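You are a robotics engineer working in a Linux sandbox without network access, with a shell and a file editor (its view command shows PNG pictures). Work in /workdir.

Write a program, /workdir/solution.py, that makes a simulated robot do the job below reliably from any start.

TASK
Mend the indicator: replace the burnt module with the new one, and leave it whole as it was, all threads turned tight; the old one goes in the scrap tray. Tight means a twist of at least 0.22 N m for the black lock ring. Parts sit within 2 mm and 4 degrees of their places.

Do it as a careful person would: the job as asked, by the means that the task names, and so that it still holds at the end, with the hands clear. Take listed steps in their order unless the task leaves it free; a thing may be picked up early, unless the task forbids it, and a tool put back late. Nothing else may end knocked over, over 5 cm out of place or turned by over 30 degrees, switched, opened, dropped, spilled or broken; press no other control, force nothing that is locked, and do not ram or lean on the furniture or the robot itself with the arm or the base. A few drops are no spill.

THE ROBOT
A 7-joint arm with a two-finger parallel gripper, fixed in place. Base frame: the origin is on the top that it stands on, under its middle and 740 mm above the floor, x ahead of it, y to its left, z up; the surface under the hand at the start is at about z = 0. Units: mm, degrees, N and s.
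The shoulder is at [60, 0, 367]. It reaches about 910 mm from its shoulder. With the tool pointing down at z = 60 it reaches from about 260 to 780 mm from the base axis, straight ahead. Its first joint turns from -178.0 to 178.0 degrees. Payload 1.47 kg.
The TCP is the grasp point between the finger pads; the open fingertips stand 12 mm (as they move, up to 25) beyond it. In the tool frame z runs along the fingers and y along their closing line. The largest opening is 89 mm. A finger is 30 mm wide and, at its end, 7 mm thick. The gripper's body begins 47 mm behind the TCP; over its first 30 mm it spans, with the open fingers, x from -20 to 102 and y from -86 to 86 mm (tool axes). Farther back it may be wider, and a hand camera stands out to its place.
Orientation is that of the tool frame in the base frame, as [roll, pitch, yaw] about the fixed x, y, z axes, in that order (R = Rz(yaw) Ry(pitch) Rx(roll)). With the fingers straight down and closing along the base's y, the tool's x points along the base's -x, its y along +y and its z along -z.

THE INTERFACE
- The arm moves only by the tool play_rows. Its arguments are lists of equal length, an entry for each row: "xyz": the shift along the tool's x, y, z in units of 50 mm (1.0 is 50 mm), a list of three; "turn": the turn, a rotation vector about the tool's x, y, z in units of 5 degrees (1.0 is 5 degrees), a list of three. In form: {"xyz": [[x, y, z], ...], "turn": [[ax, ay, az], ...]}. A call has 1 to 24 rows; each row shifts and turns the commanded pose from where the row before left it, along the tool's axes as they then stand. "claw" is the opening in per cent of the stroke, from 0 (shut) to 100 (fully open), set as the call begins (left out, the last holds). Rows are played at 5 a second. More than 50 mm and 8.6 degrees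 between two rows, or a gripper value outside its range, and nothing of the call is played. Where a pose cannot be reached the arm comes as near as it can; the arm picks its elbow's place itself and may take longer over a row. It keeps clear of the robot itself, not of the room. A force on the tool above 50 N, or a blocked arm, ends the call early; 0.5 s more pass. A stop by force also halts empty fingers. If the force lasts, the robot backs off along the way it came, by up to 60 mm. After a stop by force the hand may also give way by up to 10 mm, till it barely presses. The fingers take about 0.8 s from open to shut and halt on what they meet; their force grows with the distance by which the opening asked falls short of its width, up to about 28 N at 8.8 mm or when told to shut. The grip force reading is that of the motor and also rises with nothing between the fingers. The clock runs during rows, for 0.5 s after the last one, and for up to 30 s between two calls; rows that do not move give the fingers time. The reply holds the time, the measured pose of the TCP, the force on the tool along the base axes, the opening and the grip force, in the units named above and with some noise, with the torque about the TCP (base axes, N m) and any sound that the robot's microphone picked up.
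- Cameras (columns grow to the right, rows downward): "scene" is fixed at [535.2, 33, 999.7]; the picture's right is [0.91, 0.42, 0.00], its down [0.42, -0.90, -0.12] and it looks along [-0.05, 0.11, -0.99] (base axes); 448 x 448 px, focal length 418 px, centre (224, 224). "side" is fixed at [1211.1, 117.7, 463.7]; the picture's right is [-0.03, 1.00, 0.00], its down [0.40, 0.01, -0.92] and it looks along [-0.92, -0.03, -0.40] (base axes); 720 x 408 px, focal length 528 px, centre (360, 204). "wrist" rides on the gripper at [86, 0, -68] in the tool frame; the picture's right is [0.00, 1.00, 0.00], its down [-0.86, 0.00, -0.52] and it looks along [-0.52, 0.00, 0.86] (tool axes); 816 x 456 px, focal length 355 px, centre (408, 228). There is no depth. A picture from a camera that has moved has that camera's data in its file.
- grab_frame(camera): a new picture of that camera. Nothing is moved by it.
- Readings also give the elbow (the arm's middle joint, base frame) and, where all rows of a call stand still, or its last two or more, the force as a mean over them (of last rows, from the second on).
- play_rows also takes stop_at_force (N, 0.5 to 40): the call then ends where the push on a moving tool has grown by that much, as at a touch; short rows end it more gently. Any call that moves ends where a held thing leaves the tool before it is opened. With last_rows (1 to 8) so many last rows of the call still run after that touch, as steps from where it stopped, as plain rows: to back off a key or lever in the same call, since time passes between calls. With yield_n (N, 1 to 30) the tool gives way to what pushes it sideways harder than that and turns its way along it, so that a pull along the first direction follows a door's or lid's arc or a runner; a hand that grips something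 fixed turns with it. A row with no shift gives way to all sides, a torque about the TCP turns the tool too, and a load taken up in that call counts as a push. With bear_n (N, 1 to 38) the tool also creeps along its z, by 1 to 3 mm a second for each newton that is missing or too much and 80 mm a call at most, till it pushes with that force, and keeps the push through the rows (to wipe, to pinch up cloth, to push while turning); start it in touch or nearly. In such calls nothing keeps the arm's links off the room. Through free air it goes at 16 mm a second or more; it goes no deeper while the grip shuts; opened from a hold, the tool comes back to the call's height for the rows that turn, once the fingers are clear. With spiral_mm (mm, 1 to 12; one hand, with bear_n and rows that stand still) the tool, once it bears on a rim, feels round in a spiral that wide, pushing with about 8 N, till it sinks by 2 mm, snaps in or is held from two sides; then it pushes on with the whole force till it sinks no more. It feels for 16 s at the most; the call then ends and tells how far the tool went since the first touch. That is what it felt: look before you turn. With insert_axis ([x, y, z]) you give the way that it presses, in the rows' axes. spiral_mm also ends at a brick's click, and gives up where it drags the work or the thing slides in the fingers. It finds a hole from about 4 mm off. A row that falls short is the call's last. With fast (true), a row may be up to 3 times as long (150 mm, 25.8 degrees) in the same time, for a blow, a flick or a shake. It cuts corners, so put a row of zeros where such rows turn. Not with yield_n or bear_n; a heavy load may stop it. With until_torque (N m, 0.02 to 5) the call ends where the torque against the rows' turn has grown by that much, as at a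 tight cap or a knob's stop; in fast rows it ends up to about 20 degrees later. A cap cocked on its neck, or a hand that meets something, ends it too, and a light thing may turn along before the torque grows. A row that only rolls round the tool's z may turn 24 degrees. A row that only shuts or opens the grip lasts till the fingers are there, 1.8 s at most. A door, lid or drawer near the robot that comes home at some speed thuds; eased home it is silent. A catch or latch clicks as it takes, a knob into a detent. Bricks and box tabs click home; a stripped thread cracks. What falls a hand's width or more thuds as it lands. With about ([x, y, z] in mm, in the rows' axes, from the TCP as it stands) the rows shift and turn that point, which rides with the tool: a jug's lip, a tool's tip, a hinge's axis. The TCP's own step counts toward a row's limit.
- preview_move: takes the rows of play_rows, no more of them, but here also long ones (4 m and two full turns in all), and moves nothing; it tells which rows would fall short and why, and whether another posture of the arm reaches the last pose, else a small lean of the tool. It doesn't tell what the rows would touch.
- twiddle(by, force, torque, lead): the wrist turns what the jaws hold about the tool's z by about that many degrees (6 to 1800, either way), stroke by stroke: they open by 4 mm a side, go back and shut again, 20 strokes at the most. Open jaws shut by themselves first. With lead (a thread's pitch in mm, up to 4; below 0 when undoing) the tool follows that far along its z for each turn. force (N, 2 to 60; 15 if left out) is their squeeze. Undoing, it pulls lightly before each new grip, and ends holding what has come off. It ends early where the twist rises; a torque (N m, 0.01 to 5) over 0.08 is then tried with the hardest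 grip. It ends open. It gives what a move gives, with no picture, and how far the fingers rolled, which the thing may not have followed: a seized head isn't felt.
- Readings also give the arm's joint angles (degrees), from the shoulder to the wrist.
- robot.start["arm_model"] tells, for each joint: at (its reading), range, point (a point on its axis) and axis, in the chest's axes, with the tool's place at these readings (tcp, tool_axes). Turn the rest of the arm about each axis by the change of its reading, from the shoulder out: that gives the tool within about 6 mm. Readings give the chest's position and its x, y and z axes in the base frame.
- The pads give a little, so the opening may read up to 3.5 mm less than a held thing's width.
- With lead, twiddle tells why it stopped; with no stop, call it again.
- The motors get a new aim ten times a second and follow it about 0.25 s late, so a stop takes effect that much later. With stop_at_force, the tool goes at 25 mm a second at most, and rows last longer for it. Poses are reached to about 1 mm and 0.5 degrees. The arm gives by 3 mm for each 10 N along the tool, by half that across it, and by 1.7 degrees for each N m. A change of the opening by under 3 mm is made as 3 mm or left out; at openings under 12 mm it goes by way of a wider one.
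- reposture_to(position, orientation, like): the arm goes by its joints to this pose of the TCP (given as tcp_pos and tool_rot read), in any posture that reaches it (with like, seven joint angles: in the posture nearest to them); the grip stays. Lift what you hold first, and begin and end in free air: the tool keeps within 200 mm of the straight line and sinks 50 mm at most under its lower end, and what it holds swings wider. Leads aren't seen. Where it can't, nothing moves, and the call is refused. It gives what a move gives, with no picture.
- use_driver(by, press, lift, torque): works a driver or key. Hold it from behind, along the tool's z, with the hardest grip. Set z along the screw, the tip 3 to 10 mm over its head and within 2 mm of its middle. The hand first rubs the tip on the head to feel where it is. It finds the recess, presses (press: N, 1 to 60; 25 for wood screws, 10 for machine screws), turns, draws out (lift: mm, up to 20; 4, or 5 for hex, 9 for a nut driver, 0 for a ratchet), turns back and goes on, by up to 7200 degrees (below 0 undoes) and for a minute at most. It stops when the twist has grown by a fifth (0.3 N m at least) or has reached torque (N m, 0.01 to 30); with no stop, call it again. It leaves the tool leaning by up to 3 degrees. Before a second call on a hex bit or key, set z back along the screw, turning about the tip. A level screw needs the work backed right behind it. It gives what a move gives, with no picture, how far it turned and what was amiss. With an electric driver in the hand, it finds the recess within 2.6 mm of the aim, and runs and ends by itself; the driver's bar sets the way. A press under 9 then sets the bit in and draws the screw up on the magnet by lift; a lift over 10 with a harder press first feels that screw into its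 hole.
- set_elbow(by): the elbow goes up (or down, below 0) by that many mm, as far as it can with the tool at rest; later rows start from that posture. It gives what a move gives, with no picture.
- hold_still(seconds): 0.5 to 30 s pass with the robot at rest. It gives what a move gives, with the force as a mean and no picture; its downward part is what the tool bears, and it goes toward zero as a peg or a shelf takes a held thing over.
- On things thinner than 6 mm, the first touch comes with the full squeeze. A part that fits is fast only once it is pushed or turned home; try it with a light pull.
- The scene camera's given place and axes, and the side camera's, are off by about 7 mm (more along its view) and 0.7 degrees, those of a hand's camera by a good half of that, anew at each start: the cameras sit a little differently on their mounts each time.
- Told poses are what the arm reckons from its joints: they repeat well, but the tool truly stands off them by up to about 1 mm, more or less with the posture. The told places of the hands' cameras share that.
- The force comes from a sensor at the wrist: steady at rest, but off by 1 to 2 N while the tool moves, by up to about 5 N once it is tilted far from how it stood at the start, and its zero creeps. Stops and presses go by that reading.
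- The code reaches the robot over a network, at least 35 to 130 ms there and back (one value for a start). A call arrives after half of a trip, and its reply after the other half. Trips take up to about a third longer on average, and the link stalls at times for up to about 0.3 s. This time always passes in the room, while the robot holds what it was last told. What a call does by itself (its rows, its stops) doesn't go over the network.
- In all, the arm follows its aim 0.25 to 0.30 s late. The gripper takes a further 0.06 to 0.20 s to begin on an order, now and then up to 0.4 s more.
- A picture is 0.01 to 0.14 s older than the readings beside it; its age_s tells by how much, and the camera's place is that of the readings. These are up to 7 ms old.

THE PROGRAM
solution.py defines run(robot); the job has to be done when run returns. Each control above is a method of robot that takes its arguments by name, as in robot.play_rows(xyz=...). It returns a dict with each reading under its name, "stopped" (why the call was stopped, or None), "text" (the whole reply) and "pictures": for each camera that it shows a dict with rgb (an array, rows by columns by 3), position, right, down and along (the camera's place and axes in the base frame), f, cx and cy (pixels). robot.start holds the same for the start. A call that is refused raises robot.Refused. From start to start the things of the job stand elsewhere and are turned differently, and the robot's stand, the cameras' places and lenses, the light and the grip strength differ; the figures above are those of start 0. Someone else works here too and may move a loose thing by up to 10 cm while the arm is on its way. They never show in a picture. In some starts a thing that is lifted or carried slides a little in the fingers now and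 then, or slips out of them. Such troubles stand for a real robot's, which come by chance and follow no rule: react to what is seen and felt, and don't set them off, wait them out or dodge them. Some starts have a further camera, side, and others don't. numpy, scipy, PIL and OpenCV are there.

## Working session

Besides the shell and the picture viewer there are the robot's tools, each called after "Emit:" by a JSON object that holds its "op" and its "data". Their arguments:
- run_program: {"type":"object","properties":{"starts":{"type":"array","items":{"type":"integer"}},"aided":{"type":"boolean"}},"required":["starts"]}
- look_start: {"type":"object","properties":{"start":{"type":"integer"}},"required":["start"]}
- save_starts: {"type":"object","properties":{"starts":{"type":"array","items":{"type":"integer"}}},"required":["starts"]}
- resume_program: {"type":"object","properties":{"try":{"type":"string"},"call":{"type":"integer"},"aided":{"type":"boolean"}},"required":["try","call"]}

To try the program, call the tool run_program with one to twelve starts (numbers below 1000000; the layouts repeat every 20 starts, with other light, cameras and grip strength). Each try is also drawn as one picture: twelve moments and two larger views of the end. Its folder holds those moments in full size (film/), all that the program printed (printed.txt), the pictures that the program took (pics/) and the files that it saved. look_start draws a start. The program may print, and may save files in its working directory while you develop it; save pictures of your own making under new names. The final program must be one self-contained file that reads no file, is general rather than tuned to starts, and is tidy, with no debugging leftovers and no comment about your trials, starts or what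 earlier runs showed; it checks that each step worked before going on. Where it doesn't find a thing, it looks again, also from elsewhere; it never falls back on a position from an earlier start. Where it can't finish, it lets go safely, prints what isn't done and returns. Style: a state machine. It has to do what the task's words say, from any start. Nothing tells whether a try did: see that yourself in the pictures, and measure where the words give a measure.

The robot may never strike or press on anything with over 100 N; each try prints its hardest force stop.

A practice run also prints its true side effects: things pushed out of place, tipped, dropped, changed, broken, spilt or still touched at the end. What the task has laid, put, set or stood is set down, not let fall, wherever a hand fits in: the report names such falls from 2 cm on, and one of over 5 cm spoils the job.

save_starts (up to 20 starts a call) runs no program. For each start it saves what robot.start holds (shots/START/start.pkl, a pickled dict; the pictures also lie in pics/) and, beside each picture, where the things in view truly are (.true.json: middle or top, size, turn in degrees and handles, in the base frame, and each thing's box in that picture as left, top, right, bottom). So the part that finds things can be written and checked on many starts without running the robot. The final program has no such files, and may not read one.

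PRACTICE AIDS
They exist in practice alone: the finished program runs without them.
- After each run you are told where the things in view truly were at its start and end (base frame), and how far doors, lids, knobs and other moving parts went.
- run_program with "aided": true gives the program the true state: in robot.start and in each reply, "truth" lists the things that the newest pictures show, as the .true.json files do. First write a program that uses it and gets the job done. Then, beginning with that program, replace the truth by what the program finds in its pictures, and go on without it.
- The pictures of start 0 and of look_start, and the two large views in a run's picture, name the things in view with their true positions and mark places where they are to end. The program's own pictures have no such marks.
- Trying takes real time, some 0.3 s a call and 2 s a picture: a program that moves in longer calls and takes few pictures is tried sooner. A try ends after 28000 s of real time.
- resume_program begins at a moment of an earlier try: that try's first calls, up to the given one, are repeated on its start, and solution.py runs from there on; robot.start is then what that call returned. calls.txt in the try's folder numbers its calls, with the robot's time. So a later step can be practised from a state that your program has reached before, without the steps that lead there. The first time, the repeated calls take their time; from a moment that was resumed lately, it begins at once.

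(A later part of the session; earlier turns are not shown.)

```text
 501.5   feel -48.9 False [448.8 150.3  24.4] p 0.1 [-0.1, 0.5, 1.2] 
 507.3   hold lock ring [449.85 149.83   8.  ] d [ 0.  0. -0.] ill 0.39 tcp [450.  149.9  24.2] h 16.5 p -0.3 w 57.2 #53 T ([450.0, 150.0, 8.0], 'tilt', 0, 'yaw', 141.0)
 507.3 SEAT lockring q [ 29.  31.  -6. 137.  14.  13.  -6.]
 512.6   load [450.34 280.19 107.9 ] moved [-0. -0. -0.] lean -0.3>-0.3 w 57.2 #54 T ([451.0, 280.0, 108.0], 'tilt', 0, 'yaw', 161.0)
 528.3   feel -54.5 True [449.7 280.   66. ] p -0.2 [-0.1, 0.5, 0.9] foot 41.8 off [-0.32  0.05]
 529.6   feel -5.8 True [449.6 279.8  64.4] p -0.3 [-0.2, -0.4, 1.4] foot 40.2 off [-0.55  0.02]
 533.5 LOCATE lockring q [ 41.  27.  -5. 126.   4.  27.  -3.]
 542.7   study lock ring like 0.76/0.76 n2 raw [449.77 279.86  48.26] tilt 0.7 -> [449.77 279.86  48.26] #56 T ([450.0, 280.0, 48.0], 'tilt', 0, 'yaw', 160.0)
 542.7 TIGHTEN  q [ 43.  23.  -7. 126.   5.  31.  -3.]
 550.7   feel -52.2 False [449.4 280.   65.8] p -0.0 [-0.1, 0.5, 1.1] 
 559.2   turn (160.0, 10.0) {'until_torque': 0.15} False by 160.3 [450.  280.1  63.7] [-0.8, -0.1, 4.0] Tz 0.05 w 58.0
 575.6   turn (160.0, 10.0) {'until_torque': 0.15} False by 160.1 [449.9 280.3  62.3] [-2.4, 1.4, 3.6] Tz 0.04 w 58.0
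 588.3   turn (160.0, 10.0) {'until_torque': 0.15} False by 160.3 [450.1 279.9  61.5] [0.7, -1.8, 4.1] Tz 0.0 w 57.7
 605.3   turn (160.0, 10.0) {'until_torque': 0.15} False by 160.1 [449.9 280.1  60.7] [-0.5, 0.7, 2.4] Tz 0.05 w 57.2
 618.7   turn (160.0, 10.0) {'until_torque': 0.15} False by 160.0 [449.9 280.   59.7] [-0.6, 0.3, 3.8] Tz 0.05 w 56.7
 631.4   turn (160.0, 10.0) {'until_torque': 0.15} True by 86.0 [450.8 280.3  60.2] [0.3, 0.1, 1.9] Tz -0.11 w 56.7
 637.1   tight (0.44,) True [0.04, 0.12, 0.35, 0.45, 0.2, 0.55, 0.71] from ([450.0, 280.0, 43.0], 'tilt', 0, 'yaw', -4.0) to ([450.0, 280.0, 43.0], 'tilt', 0, 'yaw', -12.0)
 637.1 VERIFY  q [ 49.  32. -12. 125.  16.  24.   3.]
 647.2   study lock ring like 0.68/0.68 n2 raw [449.89 280.05  43.32] tilt 0.6 -> [449.89 280.05  43.32] #58 T ([450.0, 280.0, 43.0], 'tilt', 0, 'yaw', -12.0)
 656.0   unfold [ 64.  23. -28. 126.  19.  36.  56.] -> [ 35. -14.   0. 129.   0.  64.  -0.]
 659.5   study dome like 0.95/0.95 n2 raw [449.83 279.86  65.7 ] tilt 0.3 -> [449.83 279.86  65.7 ] #60 T ([450.0, 280.0, 65.0], 'tilt', 0, 'yaw', 1.0)
 659.5 LEAVE  q [ 34.  20.   1. 126.  -0.  34.   0.]
the indicator is mended
 662.3 end; setbacks 0 cpu 17

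start 38: the program ran to its end; ended at 655 s after 414 calls; force stops 0; side effects: none; picture: runs/024_start38/film.png
truly, at the start (base frame, mm): new module middle [712.0, -26.0, 11.0], turned -152.0 degrees; amber dome middle [500.0, 70.0, 65.0], turned -180.0 degrees; black lock ring middle [500.0, 70.0, 43.0], turned -180.0 degrees; scrap top [280.0, -20.0, 4.0], turned -180.0 degrees; leaflet middle [511.0, -275.0, 133.0], turned -178.0 degrees; spares tray middle [712.0, -26.0, 10.0], turned -152.0 degrees; scrap tray middle [280.0, -20.0, 10.0], turned -180.0 degrees
truly, at the end (base frame, mm): new module middle [500.0, 70.0, 51.0], turned -141.0 degrees; amber dome middle [500.0, 70.0, 65.0], turned 179.0 degrees; black lock ring middle [500.0, 70.0, 43.0], turned 163.0 degrees; burnt module middle [301.0, -20.0, 11.0], turned 165.0 degrees; scrap top [280.0, -20.0, 4.0], turned 180.0 degrees; spares tray middle [712.0, -26.0, 10.0], turned -152.0 degrees; scrap tray middle [280.0, -20.0, 10.0], turned 180.0 degrees; leaflet middle [511.0, -275.0, 133.0], turned -178.0 degrees
lock ring like 0.74/0.74 n2 raw [499.7  200.32   8.36] tilt 0.7 -> [499.63 200.29   8.  ] #52 T ([500.0, 200.0, 8.0], 'tilt', 0, 'yaw', -4.0)
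 490.4 PICK lockring q [ 27.  29.  -2. 125.   3.  26.  -2.]
 496.2   feel -48.8 False [500.4 199.5  24.6] p -0.0 [0.5, -0.1, -0.2] 
 505.4   hold lock ring [499.91 199.67   8.  ] d [0. 0. 0.] ill 0.58 tcp [499.4 199.5  23.5] h 24.5 p -0.0 w 57.8 #53 T ([500.0, 200.0, 8.0], 'tilt', 0, 'yaw', -4.0)
 505.4 SEAT lockring q [ 27.  38.  -2. 123.   3.  19.  -2.]
 510.7   load [500.32  70.14 107.3 ] moved [-0. -0. -0.] lean 0.0>0.0 w 57.8 #54 T ([500.0, 70.0, 107.0], 'tilt', 0, 'yaw', -19.0)
 528.1   feel -55.2 True [499.1  69.9  63.6] p -0.4 [0.4, -0.1, 0.3] foot 40.1 off [-0.59  0.29]
 532.0 LOCATE lockring q [ 17.  18.  -8. 134.   4.  28.  -3.]
 541.3   study lock ring like 0.75/0.75 n2 raw [500.04  70.2   48.25] tilt 1.2 -> [500.04  70.2   48.25] #56 T ([500.0, 70.0, 48.0], 'tilt', 0, 'yaw', -20.0)
 541.3 TIGHTEN  q [ 16.  18.  -6. 134.   4.  28.  -3.]
 549.4   feel -52.6 False [500.   69.3  65.1] p -0.1 [0.6, -0.2, -0.4] 
 560.9   turn (160.0, 10.0) {'until_torque': 0.15} False by 160.0 [500.   70.2  63.2] [-1.3, 2.2, 0.0] Tz 0.05 w 58.1
 573.8   turn (160.0, 10.0) {'until_torque': 0.15} False by 160.2 [500.2  70.1  62.4] [-1.1, 0.2, 3.0] Tz 0.05 w 58.1
 585.7   turn (160.0, 10.0) {'until_torque': 0.15} False by 160.1 [500.2  70.   60.5] [-0.6, 0.2, 1.4] Tz 0.04 w 58.1
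 597.8   turn (160.0, 10.0) {'until_torque': 0.15} False by 160.5 [500.   70.2  61.2] [0.7, 0.1, 2.1] Tz 0.04 w 57.8
 610.9   turn (160.0, 10.0) {'until_torque': 0.15} False by 160.0 [500.   70.   59.6] [-0.5, 0.0, 2.7] Tz 0.05 w 57.8
 625.9   turn (160.0, 10.0) {'until_torque': 0.15} True by 91.4 [501.1  70.   59.1] [2.0, -0.8, -0.5] Tz -0.35 w 56.6
 629.3   tight (0.44,) True [0.46, 0.4, 0.57, 0.7] from ([500.0, 70.0, 43.0], 'tilt', 0, 'yaw', 166.0) to ([500.0, 70.0, 43.0], 'tilt', 0, 'yaw', 163.0)
 629.3 VERIFY  q [ 24.  28. -13. 132.  18.  21.   3.]
 640.1   unfold [ 38.  21. -28. 133.  21.  30.  54.] -> [  9. -14.   0. 130.   0.  64.   0.]
 643.6   study lock ring like 0.76/0.76 n2 raw [500.06  70.06  43.34] tilt 1.6 -> [500.06  70.06  43.34] #58 T ([500.0, 70.0, 43.0], 'tilt', 0, 'yaw', 163.0)
 652.0   study dome like 0.96/0.96 n2 raw [500.35  69.98  65.55] tilt 0.5 -> [500.35  69.98  65.55] #60 T ([500.0, 70.0, 65.0], 'tilt', 0, 'yaw', 179.0)
 652.0 LEAVE  q [ 10.  15.  -0. 134.   0.  32.   0.]
the indicator is mended
 654.9 end; setbacks 0 cpu 17

start 31: the program ran to its end; ended at 777 s after 492 calls; force stops 0; side effects: none; picture: runs/024_start31/film.png
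truly, at the start (base frame, mm): new module middle [626.0, -100.0, 11.0], turned 155.0 degrees; amber dome middle [450.0, -30.0, 65.0], turned 180.0 degrees; black lock ring middle [450.0, -30.0, 43.0], turned 180.0 degrees; scrap top [230.0, -120.0, 4.0], turned 180.0 degrees; leaflet middle [475.0, -316.0, 133.0], turned -176.0 degrees; scrap tray middle [230.0, -120.0, 10.0], turned 180.0 degrees
truly, at the end (base frame, mm): new module middle [449.0, -30.0, 51.0], turned 142.0 degrees; amber dome middle [450.0, -30.0, 65.0], turned -173.0 degrees; black lock ring middle [450.0, -30.0, 43.0], turned 170.0 degrees; burnt module middle [232.0, -120.0, 11.0], turned -179.0 degrees; scrap top [230.0, -120.0, 4.0], turned 180.0 degrees; spares tray middle [626.0, -100.0, 10.0], turned 155.0 degrees; leaflet middle [475.0, -316.0, 133.0], turned -176.0 degrees; scrap tray middle [230.0, -120.0, 10.0], turned 180.0 degrees
w [448.8   99.34   7.36] tilt 1.2 -> [448.83  99.37   8.  ] #67 T ([450.0, 98.0, 8.0], 'tilt', 0, 'yaw', 0.0)
 621.3 PICK lockring q [  9.  19.   4. 142.  -4.  18.   3.]
 627.2   feel -48.7 False [449.6  99.2  26. ] p -0.1 [-0.1, 0.2, -0.1] 
 632.1   hold lock ring [448.76  99.62   8.  ] d [0. 0. 0.] ill -0.33 tcp [448.4  99.5  24. ] h 14.3 p -0.1 w 57.1 #68 T ([450.0, 99.0, 8.0], 'tilt', 0, 'yaw', 0.0)
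 632.1 SEAT lockring q [ 11.  30.   2. 140.  -6.  10.   5.]
 637.6   load [450.11 -29.57 106.1 ] moved [-0. -0.  0.] lean -0.1>-0.1 w 57.1 #69 T ([451.0, -30.0, 106.0], 'tilt', 0, 'yaw', -18.0)
 651.6   feel -54.3 True [449.  -29.1  64.3] p -0.0 [-0.1, 0.4, 0.3] foot 40.3 off [-0.22  0.34]
 655.1 LOCATE lockring q [ -2.  16.  -2. 145.   2.  19.  -2.]
 664.5   study lock ring like 0.79/0.79 n2 raw [449.72 -29.53  47.25] tilt 3.4 -> [449.72 -29.53  47.25] #71 T ([450.0, -30.0, 48.0], 'tilt', 0, 'yaw', -18.0)
 664.5 TIGHTEN  q [  1.  10.  -5. 146.   2.  24.  -2.]
 672.7   feel -53.1 False [449.7 -29.3  65.2] p 0.2 [0.1, 0.0, -0.2] 
 679.4   turn (160.0, 10.0) {'until_torque': 0.15} False by 159.9 [450.2 -28.6  62. ] [-0.4, 3.6, 2.4] Tz 0.04 w 58.0
 694.6   turn (160.0, 10.0) {'until_torque': 0.15} False by 160.1 [450.  -28.9  61.6] [-1.7, 0.4, 2.5] Tz -0.01 w 57.7
 707.6   turn (160.0, 10.0) {'until_torque': 0.15} False by 160.3 [450.1 -28.9  61. ] [2.0, 2.7, 2.0] Tz 0.05 w 57.1
 720.4   turn (160.0, 10.0) {'until_torque': 0.15} False by 160.0 [450.2 -29.   59.1] [-0.9, 0.2, 3.0] Tz 0.04 w 56.8
 732.6   turn (160.0, 10.0) {'until_torque': 0.15} False by 160.1 [450.1 -28.8  59.3] [-0.2, 1.2, 0.4] Tz -0.01 w 57.1
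 743.3   turn (160.0, 10.0) {'until_torque': 0.15} True by 88.2 [450.4 -29.1  58.5] [0.8, 0.4, 0.3] Tz -0.02 w 56.8
 750.1   tight (0.44,) True [-0.01, 0.1, 0.04, 0.24, 0.26, 0.56, 0.54, 0.65] from ([450.0, -30.0, 43.0], 'tilt', 0, 'yaw', 179.0) to ([450.0, -30.0, 43.0], 'tilt', 0, 'yaw', 170.0)
 750.1 VERIFY  q [ 13.  23. -14. 144.  20.  14.   4.]
 761.8   unfold [ 30.  13. -32. 145.  18.  24.  56.] -> [ -6. -14.   1. 129.   0.  64.  -0.]
 765.4   study lock ring like 0.78/0.78 n2 raw [449.64 -29.45  42.95] tilt 2.7 -> [449.64 -29.45  42.95] #73 T ([450.0, -30.0, 43.0], 'tilt', 0, 'yaw', 170.0)
 774.0   study dome like 0.96/0.96 n2 raw [450.11 -29.83  65.22] tilt 0.2 -> [450.11 -29.83  65.22] #75 T ([450.0, -30.0, 65.0], 'tilt', 0, 'yaw', -173.0)
 774.0 LEAVE  q [ -3.   7.  -2. 145.   0.  28.   0.]
the indicator is mended
 777.0 end; setbacks 5 cpu 25

start 32: the program ran to its end; ended at 816 s after 481 calls; force stops 0; side effects: none; picture: runs/024_start32/film.png
truly, at the start (base frame, mm): new module middle [471.0, 158.0, 11.0], turned -61.0 degrees; amber dome middle [516.0, -120.0, 65.0], turned -45.0 degrees; black lock ring middle [516.0, -120.0, 43.0], turned -45.0 degrees; scrap top [735.0, -212.0, 4.0], turned -45.0 degrees; spares tray middle [471.0, 158.0, 10.0], turned -61.0 degrees; leaflet middle [789.0, 1.0, 133.0], turned -37.0 degrees; scrap tray middle [735.0, -212.0, 10.0], turned -45.0 degrees
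truly, at the end (base frame, mm): new module middle [516.0, -120.0, 51.0], turned -112.0 degrees; amber dome middle [516.0, -120.0, 65.0], turned -6.0 degrees; black lock ring middle [516.0, -120.0, 43.0], turned -83.0 degrees; burnt module middle [718.0, -194.0, 11.0], turned -108.0 degrees; scrap top [735.0, -212.0, 4.0], turned -45.0 degrees; leaflet middle [789.0, 1.0, 133.0], turned -37.0 degrees; scrap tray middle [735.0, -212.0, 10.0], turned -45.0 degrees; spares tray middle [471.0, 158.0, 10.0], turned -61.0 degrees
4 n26 raw [ 420.69 -210.93    7.71] tilt 1.2 -> [ 420.84 -210.88    8.  ] #60 T ([421.0, -210.0, 8.0], 'tilt', 0, 'yaw', 96.0)
 641.8 PICK lockring q [-21.  21.  -8. 139.   8.  20.  -6.]
 650.8   feel -48.4 False [ 420.5 -212.    26. ] p 0.2 [-0.6, 0.6, -0.4] 
 655.9   hold lock ring [ 420.71 -211.1     8.  ] d [ 0.  0. -0.] ill -0.06 tcp [ 420.9 -211.3   23.6] h -30.0 p -0.3 w 57.2 #61 T ([421.0, -211.0, 8.0], 'tilt', 0, 'yaw', 95.0)
 655.9 SEAT lockring q [-25.  31.  -4. 137.  11.  12.  -9.]
 661.5   load [ 515.9  -120.72  111.81] moved [-0.01  0.27 -4.21] lean -0.3>-0.3 w 56.8 #62 T ([516.0, -120.0, 111.0], 'tilt', 0, 'yaw', 109.0)
 678.4   feel -54.4 True [ 516.6 -120.3   57. ] p -0.5 [-0.7, 0.1, 0.4] foot 37.6 off [ 0.2  -0.21]
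 681.8 LOCATE lockring q [-13.  26.  -2. 127.   2.  27.  -2.]
 692.6   study lock ring like 0.77/0.77 n2 raw [ 515.79 -120.3    47.41] tilt 1.9 -> [ 515.79 -120.3    47.41] #64 T ([516.0, -120.0, 48.0], 'tilt', 0, 'yaw', 109.0)
 692.6 TIGHTEN  q [-12.  22.  -3. 128.   2.  30.  -1.]
 701.0   feel -53.4 False [ 515.5 -120.5   64.8] p -0.1 [-0.4, 0.5, 0.0] 
 716.4   turn (160.0, 10.0) {'until_torque': 0.15} False by 160.2 [ 516.4 -120.5   62.6] [1.4, -1.6, 2.7] Tz 0.02 w 58.0
 732.1   turn (160.0, 10.0) {'until_torque': 0.15} False by 160.4 [ 516.1 -120.2   61.9] [-2.0, 1.0, 3.0] Tz 0.03 w 57.6
 745.5   turn (160.0, 10.0) {'until_torque': 0.15} False by 159.9 [ 516.3 -119.9   60.9] [-1.3, 0.4, 3.0] Tz 0.03 w 57.6
 758.9   turn (160.0, 10.0) {'until_torque': 0.15} False by 160.6 [ 516.3 -120.3   59.8] [-1.9, 0.8, 2.3] Tz 0.01 w 57.2
 774.4   turn (160.0, 10.0) {'until_torque': 0.15} False by 160.4 [ 515.9 -120.6   59.3] [-2.8, 0.7, 2.9] Tz 0.0 w 57.2
 785.6   turn (160.0, 10.0) {'until_torque': 0.15} True by 104.3 [ 516.5 -120.5   58.2] [0.5, -0.1, 0.4] Tz -0.11 w 56.8
 793.9   tight (0.44,) True [0.15, 0.09, 0.16, 0.2, 0.19, 0.51, 0.53, 0.44, 0.58] from ([516.0, -120.0, 43.0], 'tilt', 0, 'yaw', -73.0) to ([516.0, -120.0, 43.0], 'tilt', 0, 'yaw', -83.0)
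 793.9 VERIFY  q [ -1.  32. -12. 127.  16.  23.  25.]
 803.9   study lock ring like 0.75/0.75 n2 raw [ 515.91 -119.97   42.67] tilt 1.8 -> [ 515.91 -119.97   42.67] #66 T ([516.0, -120.0, 43.0], 'tilt', 0, 'yaw', -83.0)
 812.9   study dome like 0.95/0.95 n2 raw [ 516.14 -120.5    65.34] tilt 0.5 -> [ 516.14 -120.5    65.34] #68 T ([516.0, -120.0, 65.0], 'tilt', 0, 'yaw', -6.0)
 812.9 LEAVE  q [ -3.  19. -11. 128.   6.  33.  -4.]
the indicator is mended
 815.9 end; setbacks 1 cpu 26

start 37: the program ran to its end; ended at 690 s after 441 calls; force stops 0; side effects: none; picture: runs/024_start37/film.png
truly, at the start (base frame, mm): new module middle [547.0, -84.0, 11.0], turned -178.0 degrees; amber dome middle [400.0, 20.0, 65.0], turned 180.0 degrees; black lock ring middle [400.0, 20.0, 43.0], turned 180.0 degrees; scrap top [180.0, -70.0, 4.0], turned 180.0 degrees; leaflet middle [333.0, -274.0, 133.0], turned -177.0 degrees; scrap tray middle [180.0, -70.0, 10.0], turned 180.0 degrees; spares tray middle [547.0, -84.0, 10.0], turned -178.0 degrees
truly, at the end (base frame, mm): new module middle [401.0, 20.0, 51.0], turned 165.0 degrees; amber dome middle [400.0, 19.0, 65.0], turned 179.0 degrees; black lock ring middle [400.0, 20.0, 43.0], turned 142.0 degrees; burnt module middle [200.0, -68.0, 11.0], turned 173.0 degrees; scrap top [180.0, -70.0, 4.0], turned 180.0 degrees; spares tray middle [547.0, -84.0, 10.0], turned -178.0 degrees; leaflet middle [333.0, -274.0, 133.0], turned -177.0 degrees; scrap tray middle [180.0, -70.0, 10.0], turned 180.0 degrees
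0.2] 
 533.2   hold lock ring [429.07 150.21   8.  ] d [0. 0. 0.] ill 0.25 tcp [429.6 150.4  24.7] h 22.2 p -0.0 w 58.0 #53 T ([429.0, 151.0, 8.0], 'tilt', 0, 'yaw', 0.0)
 533.2 SEAT lockring q [ 30.  30.  -5. 141.  16.  10. -12.]
 538.5   load [399.37  19.81 106.3 ] moved [ 0. -0.  0.] lean -0.0>0.0 w 58.0 #54 T ([400.0, 20.0, 107.0], 'tilt', 0, 'yaw', -19.0)
 547.5   feel -54.1 True [401.   19.1  92.6] p -0.2 [0.0, 0.0, 1.0] foot 67.9 off [ 0.2  -0.44]
 554.6   feel -31.9 True [400.5  19.5  65.1] p -0.2 [-0.1, 0.0, 0.4] foot 40.4 off [-0.36 -0.12]
 558.0 LOCATE lockring q [ 26.  11. -20. 155.  14.  15. -10.]
 568.4   study lock ring like 0.75/0.75 n2 raw [400.22  19.69  48.24] tilt 2.4 -> [400.22  19.69  48.24] #56 T ([400.0, 20.0, 48.0], 'tilt', 0, 'yaw', -25.0)
 568.4 TIGHTEN  q [ 26.   4. -22. 156.   5.  21.  -4.]
 576.4   feel -52.1 False [400.8  20.5  65.8] p -0.3 [0.0, -0.4, 0.6] 
 582.9   turn (160.0, 10.0) {'until_torque': 0.15} False by 160.2 [399.8  19.7  63.6] [-1.1, -0.4, 3.8] Tz 0.04 w 58.0
 592.7   unfold [ 58.   6. -52. 156.  12.  21.  -8.] -> [  4. -14.  -0. 129.  -0.  64.   0.]
 599.1   feel -52.6 False [400.8  20.6  64.8] p -0.0 [-0.2, -0.3, 0.4] 
 607.7   turn (160.0, 10.0) {'until_torque': 0.15} False by 160.4 [400.1  19.2  62.9] [-2.0, -1.2, 1.6] Tz 0.01 w 58.0
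 619.8   turn (160.0, 10.0) {'until_torque': 0.15} False by 159.9 [400.1  19.   60.9] [-0.4, -0.7, 0.3] Tz -0.01 w 58.0
 632.6   turn (160.0, 10.0) {'until_torque': 0.15} False by 160.2 [399.9  19.5  60.7] [-0.9, 0.3, 3.4] Tz 0.03 w 58.0
 648.6   turn (160.0, 10.0) {'until_torque': 0.15} False by 159.7 [400.1  19.4  59.2] [-2.9, -0.7, 0.6] Tz 0.05 w 57.6
 661.1   turn (160.0, 10.0) {'until_torque': 0.15} True by 106.7 [400.8  19.2  59.4] [0.5, -1.1, 0.6] Tz -0.44 w 56.9
 664.4   tight (0.44,) True [0.12, 0.57, 0.57, 0.75] from ([400.0, 20.0, 43.0], 'tilt', 0, 'yaw', 145.0) to ([400.0, 20.0, 43.0], 'tilt', 0, 'yaw', 142.0)
 664.4 VERIFY  q [ 31.  19. -20. 152.  32.  12.   7.]
 671.2   unfold [ 33.  17. -23. 153.  30.  13.  10.] -> [  4. -14.  -0. 129.   0.  64.  -0.]
 679.2   study lock ring like 0.72/0.72 n2 raw [400.09  19.69  42.74] tilt 2.1 -> [400.09  19.69  42.74] #58 T ([400.0, 20.0, 43.0], 'tilt', 0, 'yaw', 142.0)
 687.5   study dome like 0.95/0.95 n2 raw [400.24  19.02  65.21] tilt 0.1 -> [400.24  19.02  65.21] #60 T ([400.0, 19.0, 65.0], 'tilt', 0, 'yaw', 179.0)
 687.5 LEAVE  q [ -3.  -0.   6. 156.   0.  25.  -0.]
the indicator is mended
 690.3 end; setbacks 0 cpu 18

start 41: the program ran to its end; ended at 720 s after 457 calls; force stops 0; side effects: none; picture: runs/024_start41/film.png
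truly, at the start (base frame, mm): new module middle [191.0, -401.0, 11.0], turned 5.0 degrees; amber dome middle [400.0, -370.0, 65.0], turned 0.0 degrees; black lock ring middle [400.0, -370.0, 43.0], turned 0.0 degrees; scrap top [620.0, -280.0, 4.0], turned 0.0 degrees; leaflet middle [402.0, -104.0, 133.0], turned 1.0 degrees; spares tray middle [191.0, -401.0, 10.0], turned 5.0 degrees; scrap tray middle [620.0, -280.0, 10.0], turned 0.0 degrees
truly, at the end (base frame, mm): new module middle [400.0, -371.0, 51.0], turned 29.0 degrees; reflector cup middle [401.0, -370.0, 56.0], turned 4.0 degrees; white diffuser middle [401.0, -370.0, 70.0], turned 16.0 degrees; amber dome middle [391.0, -500.0, 21.0], turned -9.0 degrees; black lock ring middle [391.0, -501.0, 8.0], turned 150.0 degrees; burnt module middle [620.0, -279.0, 11.0], turned 21.0 degrees; scrap top [620.0, -280.0, 4.0], turned 0.0 degrees; leaflet middle [402.0, -104.0, 133.0], turned 1.0 degrees; spares tray middle [191.0, -401.0, 10.0], turned 5.0 degrees; scrap tray middle [620.0, -280.0, 10.0], turned 0.0 degrees
 feel -48.8 True [ 390.  -499.8   44.5] p 0.2 [0.1, 0.9, 0.4] foot 21.0
park: it does not land where it should
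 528.7 PARK lockring q [-62.  49.   6.  94.  -8.  37.   5.]
 532.2   load [ 390.43 -500.35   63.6 ] moved [0. 0. 0.] lean 0.2>0.2 w 58.0 #59 T ([391.0, -501.0, 63.0], 'tilt', 0, 'yaw', 149.0)
 535.4   feel -48.6 True [ 389.8 -500.5   47.4] p 0.2 [0.1, 0.7, 0.2] foot 23.9
park: it does not land where it should
 535.4 PARK lockring q [-62.  49.   6.  94.  -8.  37.   5.]
 538.9   load [ 390.34 -500.25   62.3 ] moved [0. 0. 0.] lean 0.2>0.2 w 58.0 #60 T ([391.0, -501.0, 63.0], 'tilt', 0, 'yaw', 150.0)
 542.2   feel -47.3 True [ 390.4 -500.6   47.1] p 0.2 [0.4, 0.5, 0.0] foot 23.6
park: it does not land where it should
 542.2 PARK lockring q [-62.  49.   6.  94.  -7.  37.   4.]
 545.7   load [ 389.54 -500.35   62.9 ] moved [0. 0. 0.] lean 0.2>0.2 w 58.0 #61 T ([390.0, -501.0, 63.0], 'tilt', 0, 'yaw', 150.0)
 549.3   feel -47.9 False [ 390.4 -500.2   30.7] p 0.2 [0.3, 0.7, -0.3] foot 7.2
 551.8   feel -14.0 True [ 390.3 -499.9   23.4] p 0.2 [-0.2, 1.5, 0.5] foot -0.1
 555.5   shows lock ring False 0.46 [-0.2  0.4 -0. ] #62 T ([391.0, -501.0, 8.0], 'tilt', 0, 'yaw', 150.0)
 555.5 LOCATE lockring q [-61.  46.   5.  95.  -6.  39.   4.]
 564.7   study lock ring like 0.46/0.46 n26 raw [ 390.39 -499.97    8.63] tilt 1.5 -> None #64 T ([391.0, -501.0, 8.0], 'tilt', 0, 'yaw', 150.0)
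 583.6   study lock ring like 0.19/0.36 n26 raw [ 389.87 -499.82   21.5 ] tilt 35.2 -> None #67 T ([391.0, -501.0, 8.0], 'tilt', 0, 'yaw', 150.0)
 594.2   study lock ring like 0.15/0.21 n26 raw [ 608.92 -330.86   29.2 ] tilt 66.8 -> None #69 T ([391.0, -501.0, 8.0], 'tilt', 0, 'yaw', 150.0)
 614.1   study lock ring like 0.15/0.25 n26 raw [ 584.63 -300.84   26.8 ] tilt 131.1 -> None #73 T ([391.0, -501.0, 8.0], 'tilt', 0, 'yaw', 150.0)
 661.0   study lock ring like 0.05/0.47 n26 raw [ 390.06 -500.65   23.07] tilt 31.1 -> None #80 T ([391.0, -501.0, 8.0], 'tilt', 0, 'yaw', 150.0)
 685.7   study lock ring like 0.14/0.46 n26 raw [ 390.43 -501.04   22.15] tilt 29.5 -> None #83 T ([391.0, -501.0, 8.0], 'tilt', 0, 'yaw', 150.0)
 697.4   unfold [-16.  38. -31. 118.  36.  32. -25.] -> [-46. -14.  -2. 129.  -0.  64.   0.]
locate: the lock ring is nowhere to be seen
 716.0 LEAVE lockring q [-62.   2. -21. 113.   0.  65.  -0.]
not done: park the lock ring
not done: seat the dome
not done: seat the lock ring
not done: the lock ring is not seen to be home and tight
 720.4 end; setbacks 14 cpu 44

start 45: the program ran to its end; ended at 750 s after 473 calls; force stops 0; side effects: none; picture: runs/024_start45/film.png
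truly, at the start (base frame, mm): new module middle [782.0, 29.0, 11.0], turned 167.0 degrees; amber dome middle [550.0, 70.0, 65.0], turned 180.0 degrees; black lock ring middle [550.0, 70.0, 43.0], turned 180.0 degrees; scrap top [330.0, -20.0, 4.0], turned 180.0 degrees; scrap tray middle [330.0, -20.0, 10.0], turned 180.0 degrees; leaflet middle [534.0, -216.0, 133.0], turned 173.0 degrees
truly, at the end (base frame, mm): new module middle [550.0, 69.0, 51.0], turned -169.0 degrees; amber dome middle [550.0, 70.0, 65.0], turned -175.0 degrees; black lock ring middle [550.0, 70.0, 43.0], turned 168.0 degrees; burnt module middle [330.0, -22.0, 11.0], turned -135.0 degrees; scrap top [330.0, -20.0, 4.0], turned 180.0 degrees; leaflet middle [534.0, -216.0, 133.0], turned 173.0 degrees; spares tray middle [782.0, 29.0, 10.0], turned 167.0 degrees; scrap tray middle [330.0, -20.0, 10.0], turned 180.0 degrees
, 0, 'yaw', -176.0)
 587.5 LOCATE lockring q [ 14.  22.  -6. 123.   3.  35.  -2.]
 597.5   study lock ring like 0.73/0.73 n2 raw [550.05 199.17   8.63] tilt 0.1 -> [550.05 199.17   8.  ] #63 T ([550.0, 199.0, 8.0], 'tilt', 0, 'yaw', -5.0)
 597.5 PICK lockring q [ 20.  35.   3. 114.  -4.  32.   3.]
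 603.3   feel -48.2 False [549.  198.8  25.8] p -0.0 [0.3, -0.1, 0.5] 
 608.1   hold lock ring [549.98 199.32   8.  ] d [ 0.  0. -0.] ill 0.86 tcp [549.8 199.3  23.7] h 22.3 p -0.1 w 57.6 #64 T ([550.0, 199.0, 8.0], 'tilt', 0, 'yaw', -5.0)
 608.1 SEAT lockring q [ 21.  43.   1. 112.  -2.  25.   2.]
 613.3   load [550.79  68.98 107.  ] moved [-0. -0.  0.] lean -0.1>-0.1 w 57.6 #65 T ([551.0, 69.0, 107.0], 'tilt', 0, 'yaw', -19.0)
 628.1   feel -54.5 True [550.3  69.6  63.9] p -0.1 [0.4, 0.6, 1.0] foot 40.2 off [0.41 0.06]
 631.7 LOCATE lockring q [  9.  29.  -1. 123.   1.  28.  -1.]
 641.1   study lock ring like 0.78/0.78 n2 raw [550.18  69.55  48.65] tilt 1.0 -> [550.18  69.55  48.65] #67 T ([550.0, 70.0, 48.0], 'tilt', 0, 'yaw', -19.0)
 641.1 TIGHTEN  q [ 10.  24.  -2. 123.   1.  33.  -0.]
 649.1   feel -52.2 False [550.2  68.7  66.4] p 0.2 [0.4, -0.1, 0.7] 
 656.6   turn (160.0, 10.0) {'until_torque': 0.15} False by 160.2 [550.   69.8  63.5] [-1.4, -0.1, 3.3] Tz 0.03 w 57.6
 673.5   turn (160.0, 10.0) {'until_torque': 0.15} False by 160.0 [549.9  70.1  63.2] [-1.1, 2.1, 3.0] Tz 0.04 w 58.0
 685.3   turn (160.0, 10.0) {'until_torque': 0.15} False by 160.4 [550.2  69.5  61.3] [-1.7, -0.1, 3.5] Tz 0.05 w 58.0
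 699.3   turn (160.0, 10.0) {'until_torque': 0.15} False by 160.2 [550.4  69.   61.9] [3.2, 0.3, 2.4] Tz 0.03 w 58.0
 712.2   turn (160.0, 10.0) {'until_torque': 0.15} False by 160.1 [550.1  69.5  60.2] [-1.5, 0.1, 3.7] Tz 0.03 w 57.6
 726.0   turn (160.0, 10.0) {'until_torque': 0.15} True by 86.6 [550.2  69.7  59.6] [0.7, 1.8, 0.9] Tz -0.57 w 56.8
 728.4   tight (0.44,) True [0.54, 0.69, 0.87] from ([550.0, 70.0, 43.0], 'tilt', 0, 'yaw', 169.0) to ([550.0, 70.0, 43.0], 'tilt', 0, 'yaw', 168.0)
 728.4 VERIFY  q [ 17.  33.  -8. 122.  10.  25.   2.]
 738.6   study lock ring like 0.74/0.74 n2 raw [550.03  69.57  42.95] tilt 1.4 -> [550.03  69.57  42.95] #69 T ([550.0, 70.0, 43.0], 'tilt', 0, 'yaw', 168.0)
 746.8   study dome like 0.95/0.95 n2 raw [550.25  69.53  66.03] tilt 0.2 -> [550.25  69.53  66.03] #71 T ([550.0, 70.0, 65.0], 'tilt', 0, 'yaw', -175.0)
 746.8 LEAVE  q [ 18.  23. -10. 123.   7.  35.  -5.]
the indicator is mended
 749.5 end; setbacks 2 cpu 26

start 53: the program ran to its end; ended at 711 s after 446 calls; force stops 0; side effects: none; picture: runs/024_start53/film.png
truly, at the start (base frame, mm): new module middle [669.0, -339.0, 11.0], turned 178.0 degrees; amber dome middle [500.0, -230.0, 65.0], turned 180.0 degrees; black lock ring middle [500.0, -230.0, 43.0], turned 180.0 degrees; scrap top [280.0, -320.0, 4.0], turned 180.0 degrees
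truly, at the end (base frame, mm): new module middle [500.0, -230.0, 51.0], turned 134.0 degrees; amber dome middle [499.0, -230.0, 65.0], turned -179.0 degrees; black lock ring middle [500.0, -230.0, 43.0], turned 166.0 degrees; burnt module middle [279.0, -319.0, 11.0], turned 152.0 degrees; scrap top [280.0, -320.0, 4.0], turned 180.0 degrees; spares tray middle [669.0, -339.0, 10.0], turned 178.0 degrees; scrap tray middle [280.0, -320.0, 10.0], turned 180.0 degrees; leaflet middle [551.0, -551.0, 133.0], turned -175.0 degrees
6 T ([542.0, -102.0, 8.0], 'tilt', 0, 'yaw', -32.0)
 554.2 PICK lockring q [  0.  31. -12. 123.  13.  28.  18.]
 560.0   feel -48.4 False [ 542.  -101.5   25.6] p 0.4 [-0.3, -0.2, 0.1] 
 564.8   hold lock ring [ 541.82 -101.82    8.  ] d [0. 0. 0.] ill 0.46 tcp [ 541.6 -101.8   24.7] h -39.3 p 0.1 w 57.3 #57 T ([541.0, -102.0, 8.0], 'tilt', 0, 'yaw', -31.0)
 564.8 SEAT lockring q [ -2.  39.  -9. 121.  16.  21.  16.]
 570.0   load [ 500.14 -230.06  106.3 ] moved [-0. -0.  0.] lean 0.1>0.1 w 57.3 #58 T ([500.0, -230.0, 106.0], 'tilt', 0, 'yaw', -20.0)
 583.8   feel -53.9 True [ 500.3 -230.    65.3] p -0.0 [0.3, 0.1, 0.3] foot 40.6 off [0.27 0.21]
 587.4 LOCATE lockring q [-14.  30. -13. 122.  13.  29.  -9.]
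 597.3   unfold [  1.  28. -28. 122.  23.  35.  54.] -> [-27. -14.  -1. 129.   0.  65.  -0.]
 601.2   study lock ring like 0.80/0.80 n2 raw [ 500.02 -229.85   47.75] tilt 0.6 -> [ 500.02 -229.85   47.75] #60 T ([500.0, -230.0, 48.0], 'tilt', 0, 'yaw', -20.0)
 601.2 TIGHTEN  q [-26.  25.  -1. 122.   0.  33.   0.]
 609.2   feel -52.5 False [ 500.9 -229.7   65.8] p -0.1 [0.4, 0.2, 0.3] 
 618.0   turn (160.0, 10.0) {'until_torque': 0.15} False by 159.8 [ 500.3 -229.7   62.8] [-1.4, 1.4, 1.9] Tz 0.0 w 57.6
 630.0   turn (160.0, 10.0) {'until_torque': 0.15} False by 160.3 [ 500.5 -229.8   62.1] [-0.6, 2.2, 3.6] Tz 0.01 w 57.6
 643.0   turn (160.0, 10.0) {'until_torque': 0.15} False by 160.0 [ 500.4 -229.7   60.8] [-4.1, 2.9, 4.6] Tz -0.03 w 57.3
 655.4   turn (160.0, 10.0) {'until_torque': 0.15} False by 160.1 [ 500.2 -230.1   59.2] [-1.3, 1.3, 3.1] Tz -0.01 w 57.0
 667.4   turn (160.0, 10.0) {'until_torque': 0.15} False by 160.4 [ 500.2 -230.2   59.8] [-0.2, 0.7, 3.2] Tz 0.0 w 57.3
 683.2   turn (160.0, 10.0) {'until_torque': 0.15} True by 90.2 [ 500.1 -230.    59.1] [0.4, -0.3, 0.1] Tz -0.06 w 57.0
 689.9   tight (0.44,) True [-0.05, 0.02, -0.21, 0.0, 0.05, 0.58, 0.66, 0.74] from ([500.0, -230.0, 43.0], 'tilt', 0, 'yaw', 176.0) to ([500.0, -230.0, 43.0], 'tilt', 0, 'yaw', 166.0)
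 689.9 VERIFY  q [-17.  34. -10. 122.  13.  25.  12.]
 699.5   study lock ring like 0.77/0.77 n2 raw [ 500.12 -230.3    42.87] tilt 1.1 -> [ 500.12 -230.3    42.87] #62 T ([500.0, -230.0, 43.0], 'tilt', 0, 'yaw', 166.0)
 708.1   study dome like 0.96/0.96 n2 raw [ 499.31 -230.01   65.29] tilt 0.4 -> [ 499.31 -230.01   65.29] #64 T ([499.0, -230.0, 65.0], 'tilt', 0, 'yaw', -179.0)
 708.1 LEAVE  q [-16.  23. -11. 122.   7.  36.  -5.]
the indicator is mended
 710.9 end; setbacks 1 cpu 19

start 56: the program ran to its end; ended at 707 s after 447 calls; force stops 0; side effects: none; picture: runs/024_start56/film.png
truly, at the start (base frame, mm): new module middle [758.0, -45.0, 11.0], turned -162.0 degrees; amber dome middle [550.0, 20.0, 65.0], turned 180.0 degrees; black lock ring middle [550.0, 20.0, 43.0], turned 180.0 degrees; scrap top [330.0, -70.0, 4.0], turned 180.0 degrees; leaflet middle [484.0, -270.0, 133.0], turned -176.0 degrees; scrap tray middle [330.0, -70.0, 10.0], turned 180.0 degrees
truly, at the end (base frame, mm): new module middle [550.0, 20.0, 51.0], turned -157.0 degrees; amber dome middle [550.0, 19.0, 65.0], turned 179.0 degrees; black lock ring middle [550.0, 20.0, 43.0], turned 169.0 degrees; burnt module middle [327.0, -71.0, 11.0], turned -167.0 degrees; scrap top [330.0, -70.0, 4.0], turned 180.0 degrees; spares tray middle [758.0, -45.0, 10.0], turned -162.0 degrees; leaflet middle [484.0, -270.0, 133.0], turned -176.0 degrees; scrap tray middle [330.0, -70.0, 10.0], turned 180.0 degrees
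22. -10. 124.   6.  35.  -4.]
 548.5   study lock ring like 0.75/0.75 n2 raw [550.37 149.67   8.11] tilt 0.4 -> [550.34 149.71   8.  ] #56 T ([551.0, 150.0, 8.0], 'tilt', 0, 'yaw', -5.0)
 548.5 PICK lockring q [ 20.  33.  -2. 118.   2.  29.  -1.]
 554.4   feel -49.1 False [550.5 149.4  24.3] p 0.1 [0.4, -0.3, -0.1] 
 558.4   hold lock ring [550.33 149.75   8.  ] d [0. 0. 0.] ill 0.48 tcp [550.4 149.8  24.7] h 16.9 p -0.0 w 58.1 #57 T ([550.0, 150.0, 8.0], 'tilt', 0, 'yaw', -5.0)
 558.4 SEAT lockring q [ 19.  40.  -2. 116.   2.  23.  -2.]
 563.8   load [550.24  19.83 106.3 ] moved [0. 0. 0.] lean 0.0>-0.0 w 58.1 #58 T ([551.0, 20.0, 107.0], 'tilt', 0, 'yaw', -19.0)
 578.0   feel -54.2 True [549.8  19.6  64.7] p 0.1 [-0.3, 0.1, 0.6] foot 40.0 off [-0.13  0.02]
 581.8 LOCATE lockring q [  9.  28.  -6. 124.   6.  28.  -4.]
 591.1   study lock ring like 0.79/0.79 n2 raw [549.69  19.9   47.88] tilt 1.5 -> [549.69  19.9   47.88] #60 T ([550.0, 20.0, 48.0], 'tilt', 0, 'yaw', -20.0)
 591.1 TIGHTEN  q [ 10.  24.  -7. 124.   5.  32.  -3.]
 599.2   feel -52.8 False [549.9  19.8  64.7] p 0.1 [0.5, 0.3, 0.2] 
 610.0   turn (160.0, 10.0) {'until_torque': 0.15} False by 159.8 [549.7  19.7  62.8] [0.1, 0.7, 0.7] Tz -0.02 w 56.8
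 622.0   turn (160.0, 10.0) {'until_torque': 0.15} False by 160.2 [549.9  19.6  61.9] [-1.1, 0.1, 3.7] Tz 0.0 w 57.2
 635.4   turn (160.0, 10.0) {'until_torque': 0.15} False by 160.1 [549.6  20.4  61.3] [-1.4, 2.9, 3.3] Tz 0.02 w 57.6
 647.9   turn (160.0, 10.0) {'until_torque': 0.15} False by 160.2 [549.9  20.2  59.3] [0.6, 2.8, 3.0] Tz 0.03 w 58.1
 661.3   turn (160.0, 10.0) {'until_torque': 0.15} False by 160.1 [550.   19.6  59.2] [-1.2, 0.6, 3.1] Tz 0.03 w 58.1
 674.1   turn (160.0, 10.0) {'until_torque': 0.15} True by 87.3 [549.8  19.7  58.9] [1.2, 0.8, 0.8] Tz -0.06 w 58.1
 685.1   tight (0.44,) True [-0.13, -0.1, 0.03, 0.41, 0.48, 0.21, 0.23, 0.15, -0.02, 0.47, 0.58, 0.61, 0.81] from ([550.0, 20.0, 43.0], 'tilt', 0, 'yaw', 177.0) to ([550.0, 20.0, 43.0], 'tilt', 0, 'yaw', 169.0)
 685.1 VERIFY  q [ 16.  34. -12. 123.  16.  25.  14.]
 695.0   study lock ring like 0.77/0.77 n2 raw [549.94  19.85  43.02] tilt 2.0 -> [549.94  19.85  43.02] #62 T ([550.0, 20.0, 43.0], 'tilt', 0, 'yaw', 169.0)
 703.6   study dome like 0.95/0.95 n2 raw [550.11  19.31  65.42] tilt 0.9 -> [550.11  19.31  65.42] #64 T ([550.0, 19.0, 65.0], 'tilt', 0, 'yaw', 179.0)
 703.6 LEAVE  q [ 16.  22. -13. 124.   8.  35.  -6.]
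the indicator is mended
 706.5 end; setbacks 1 cpu 19
```

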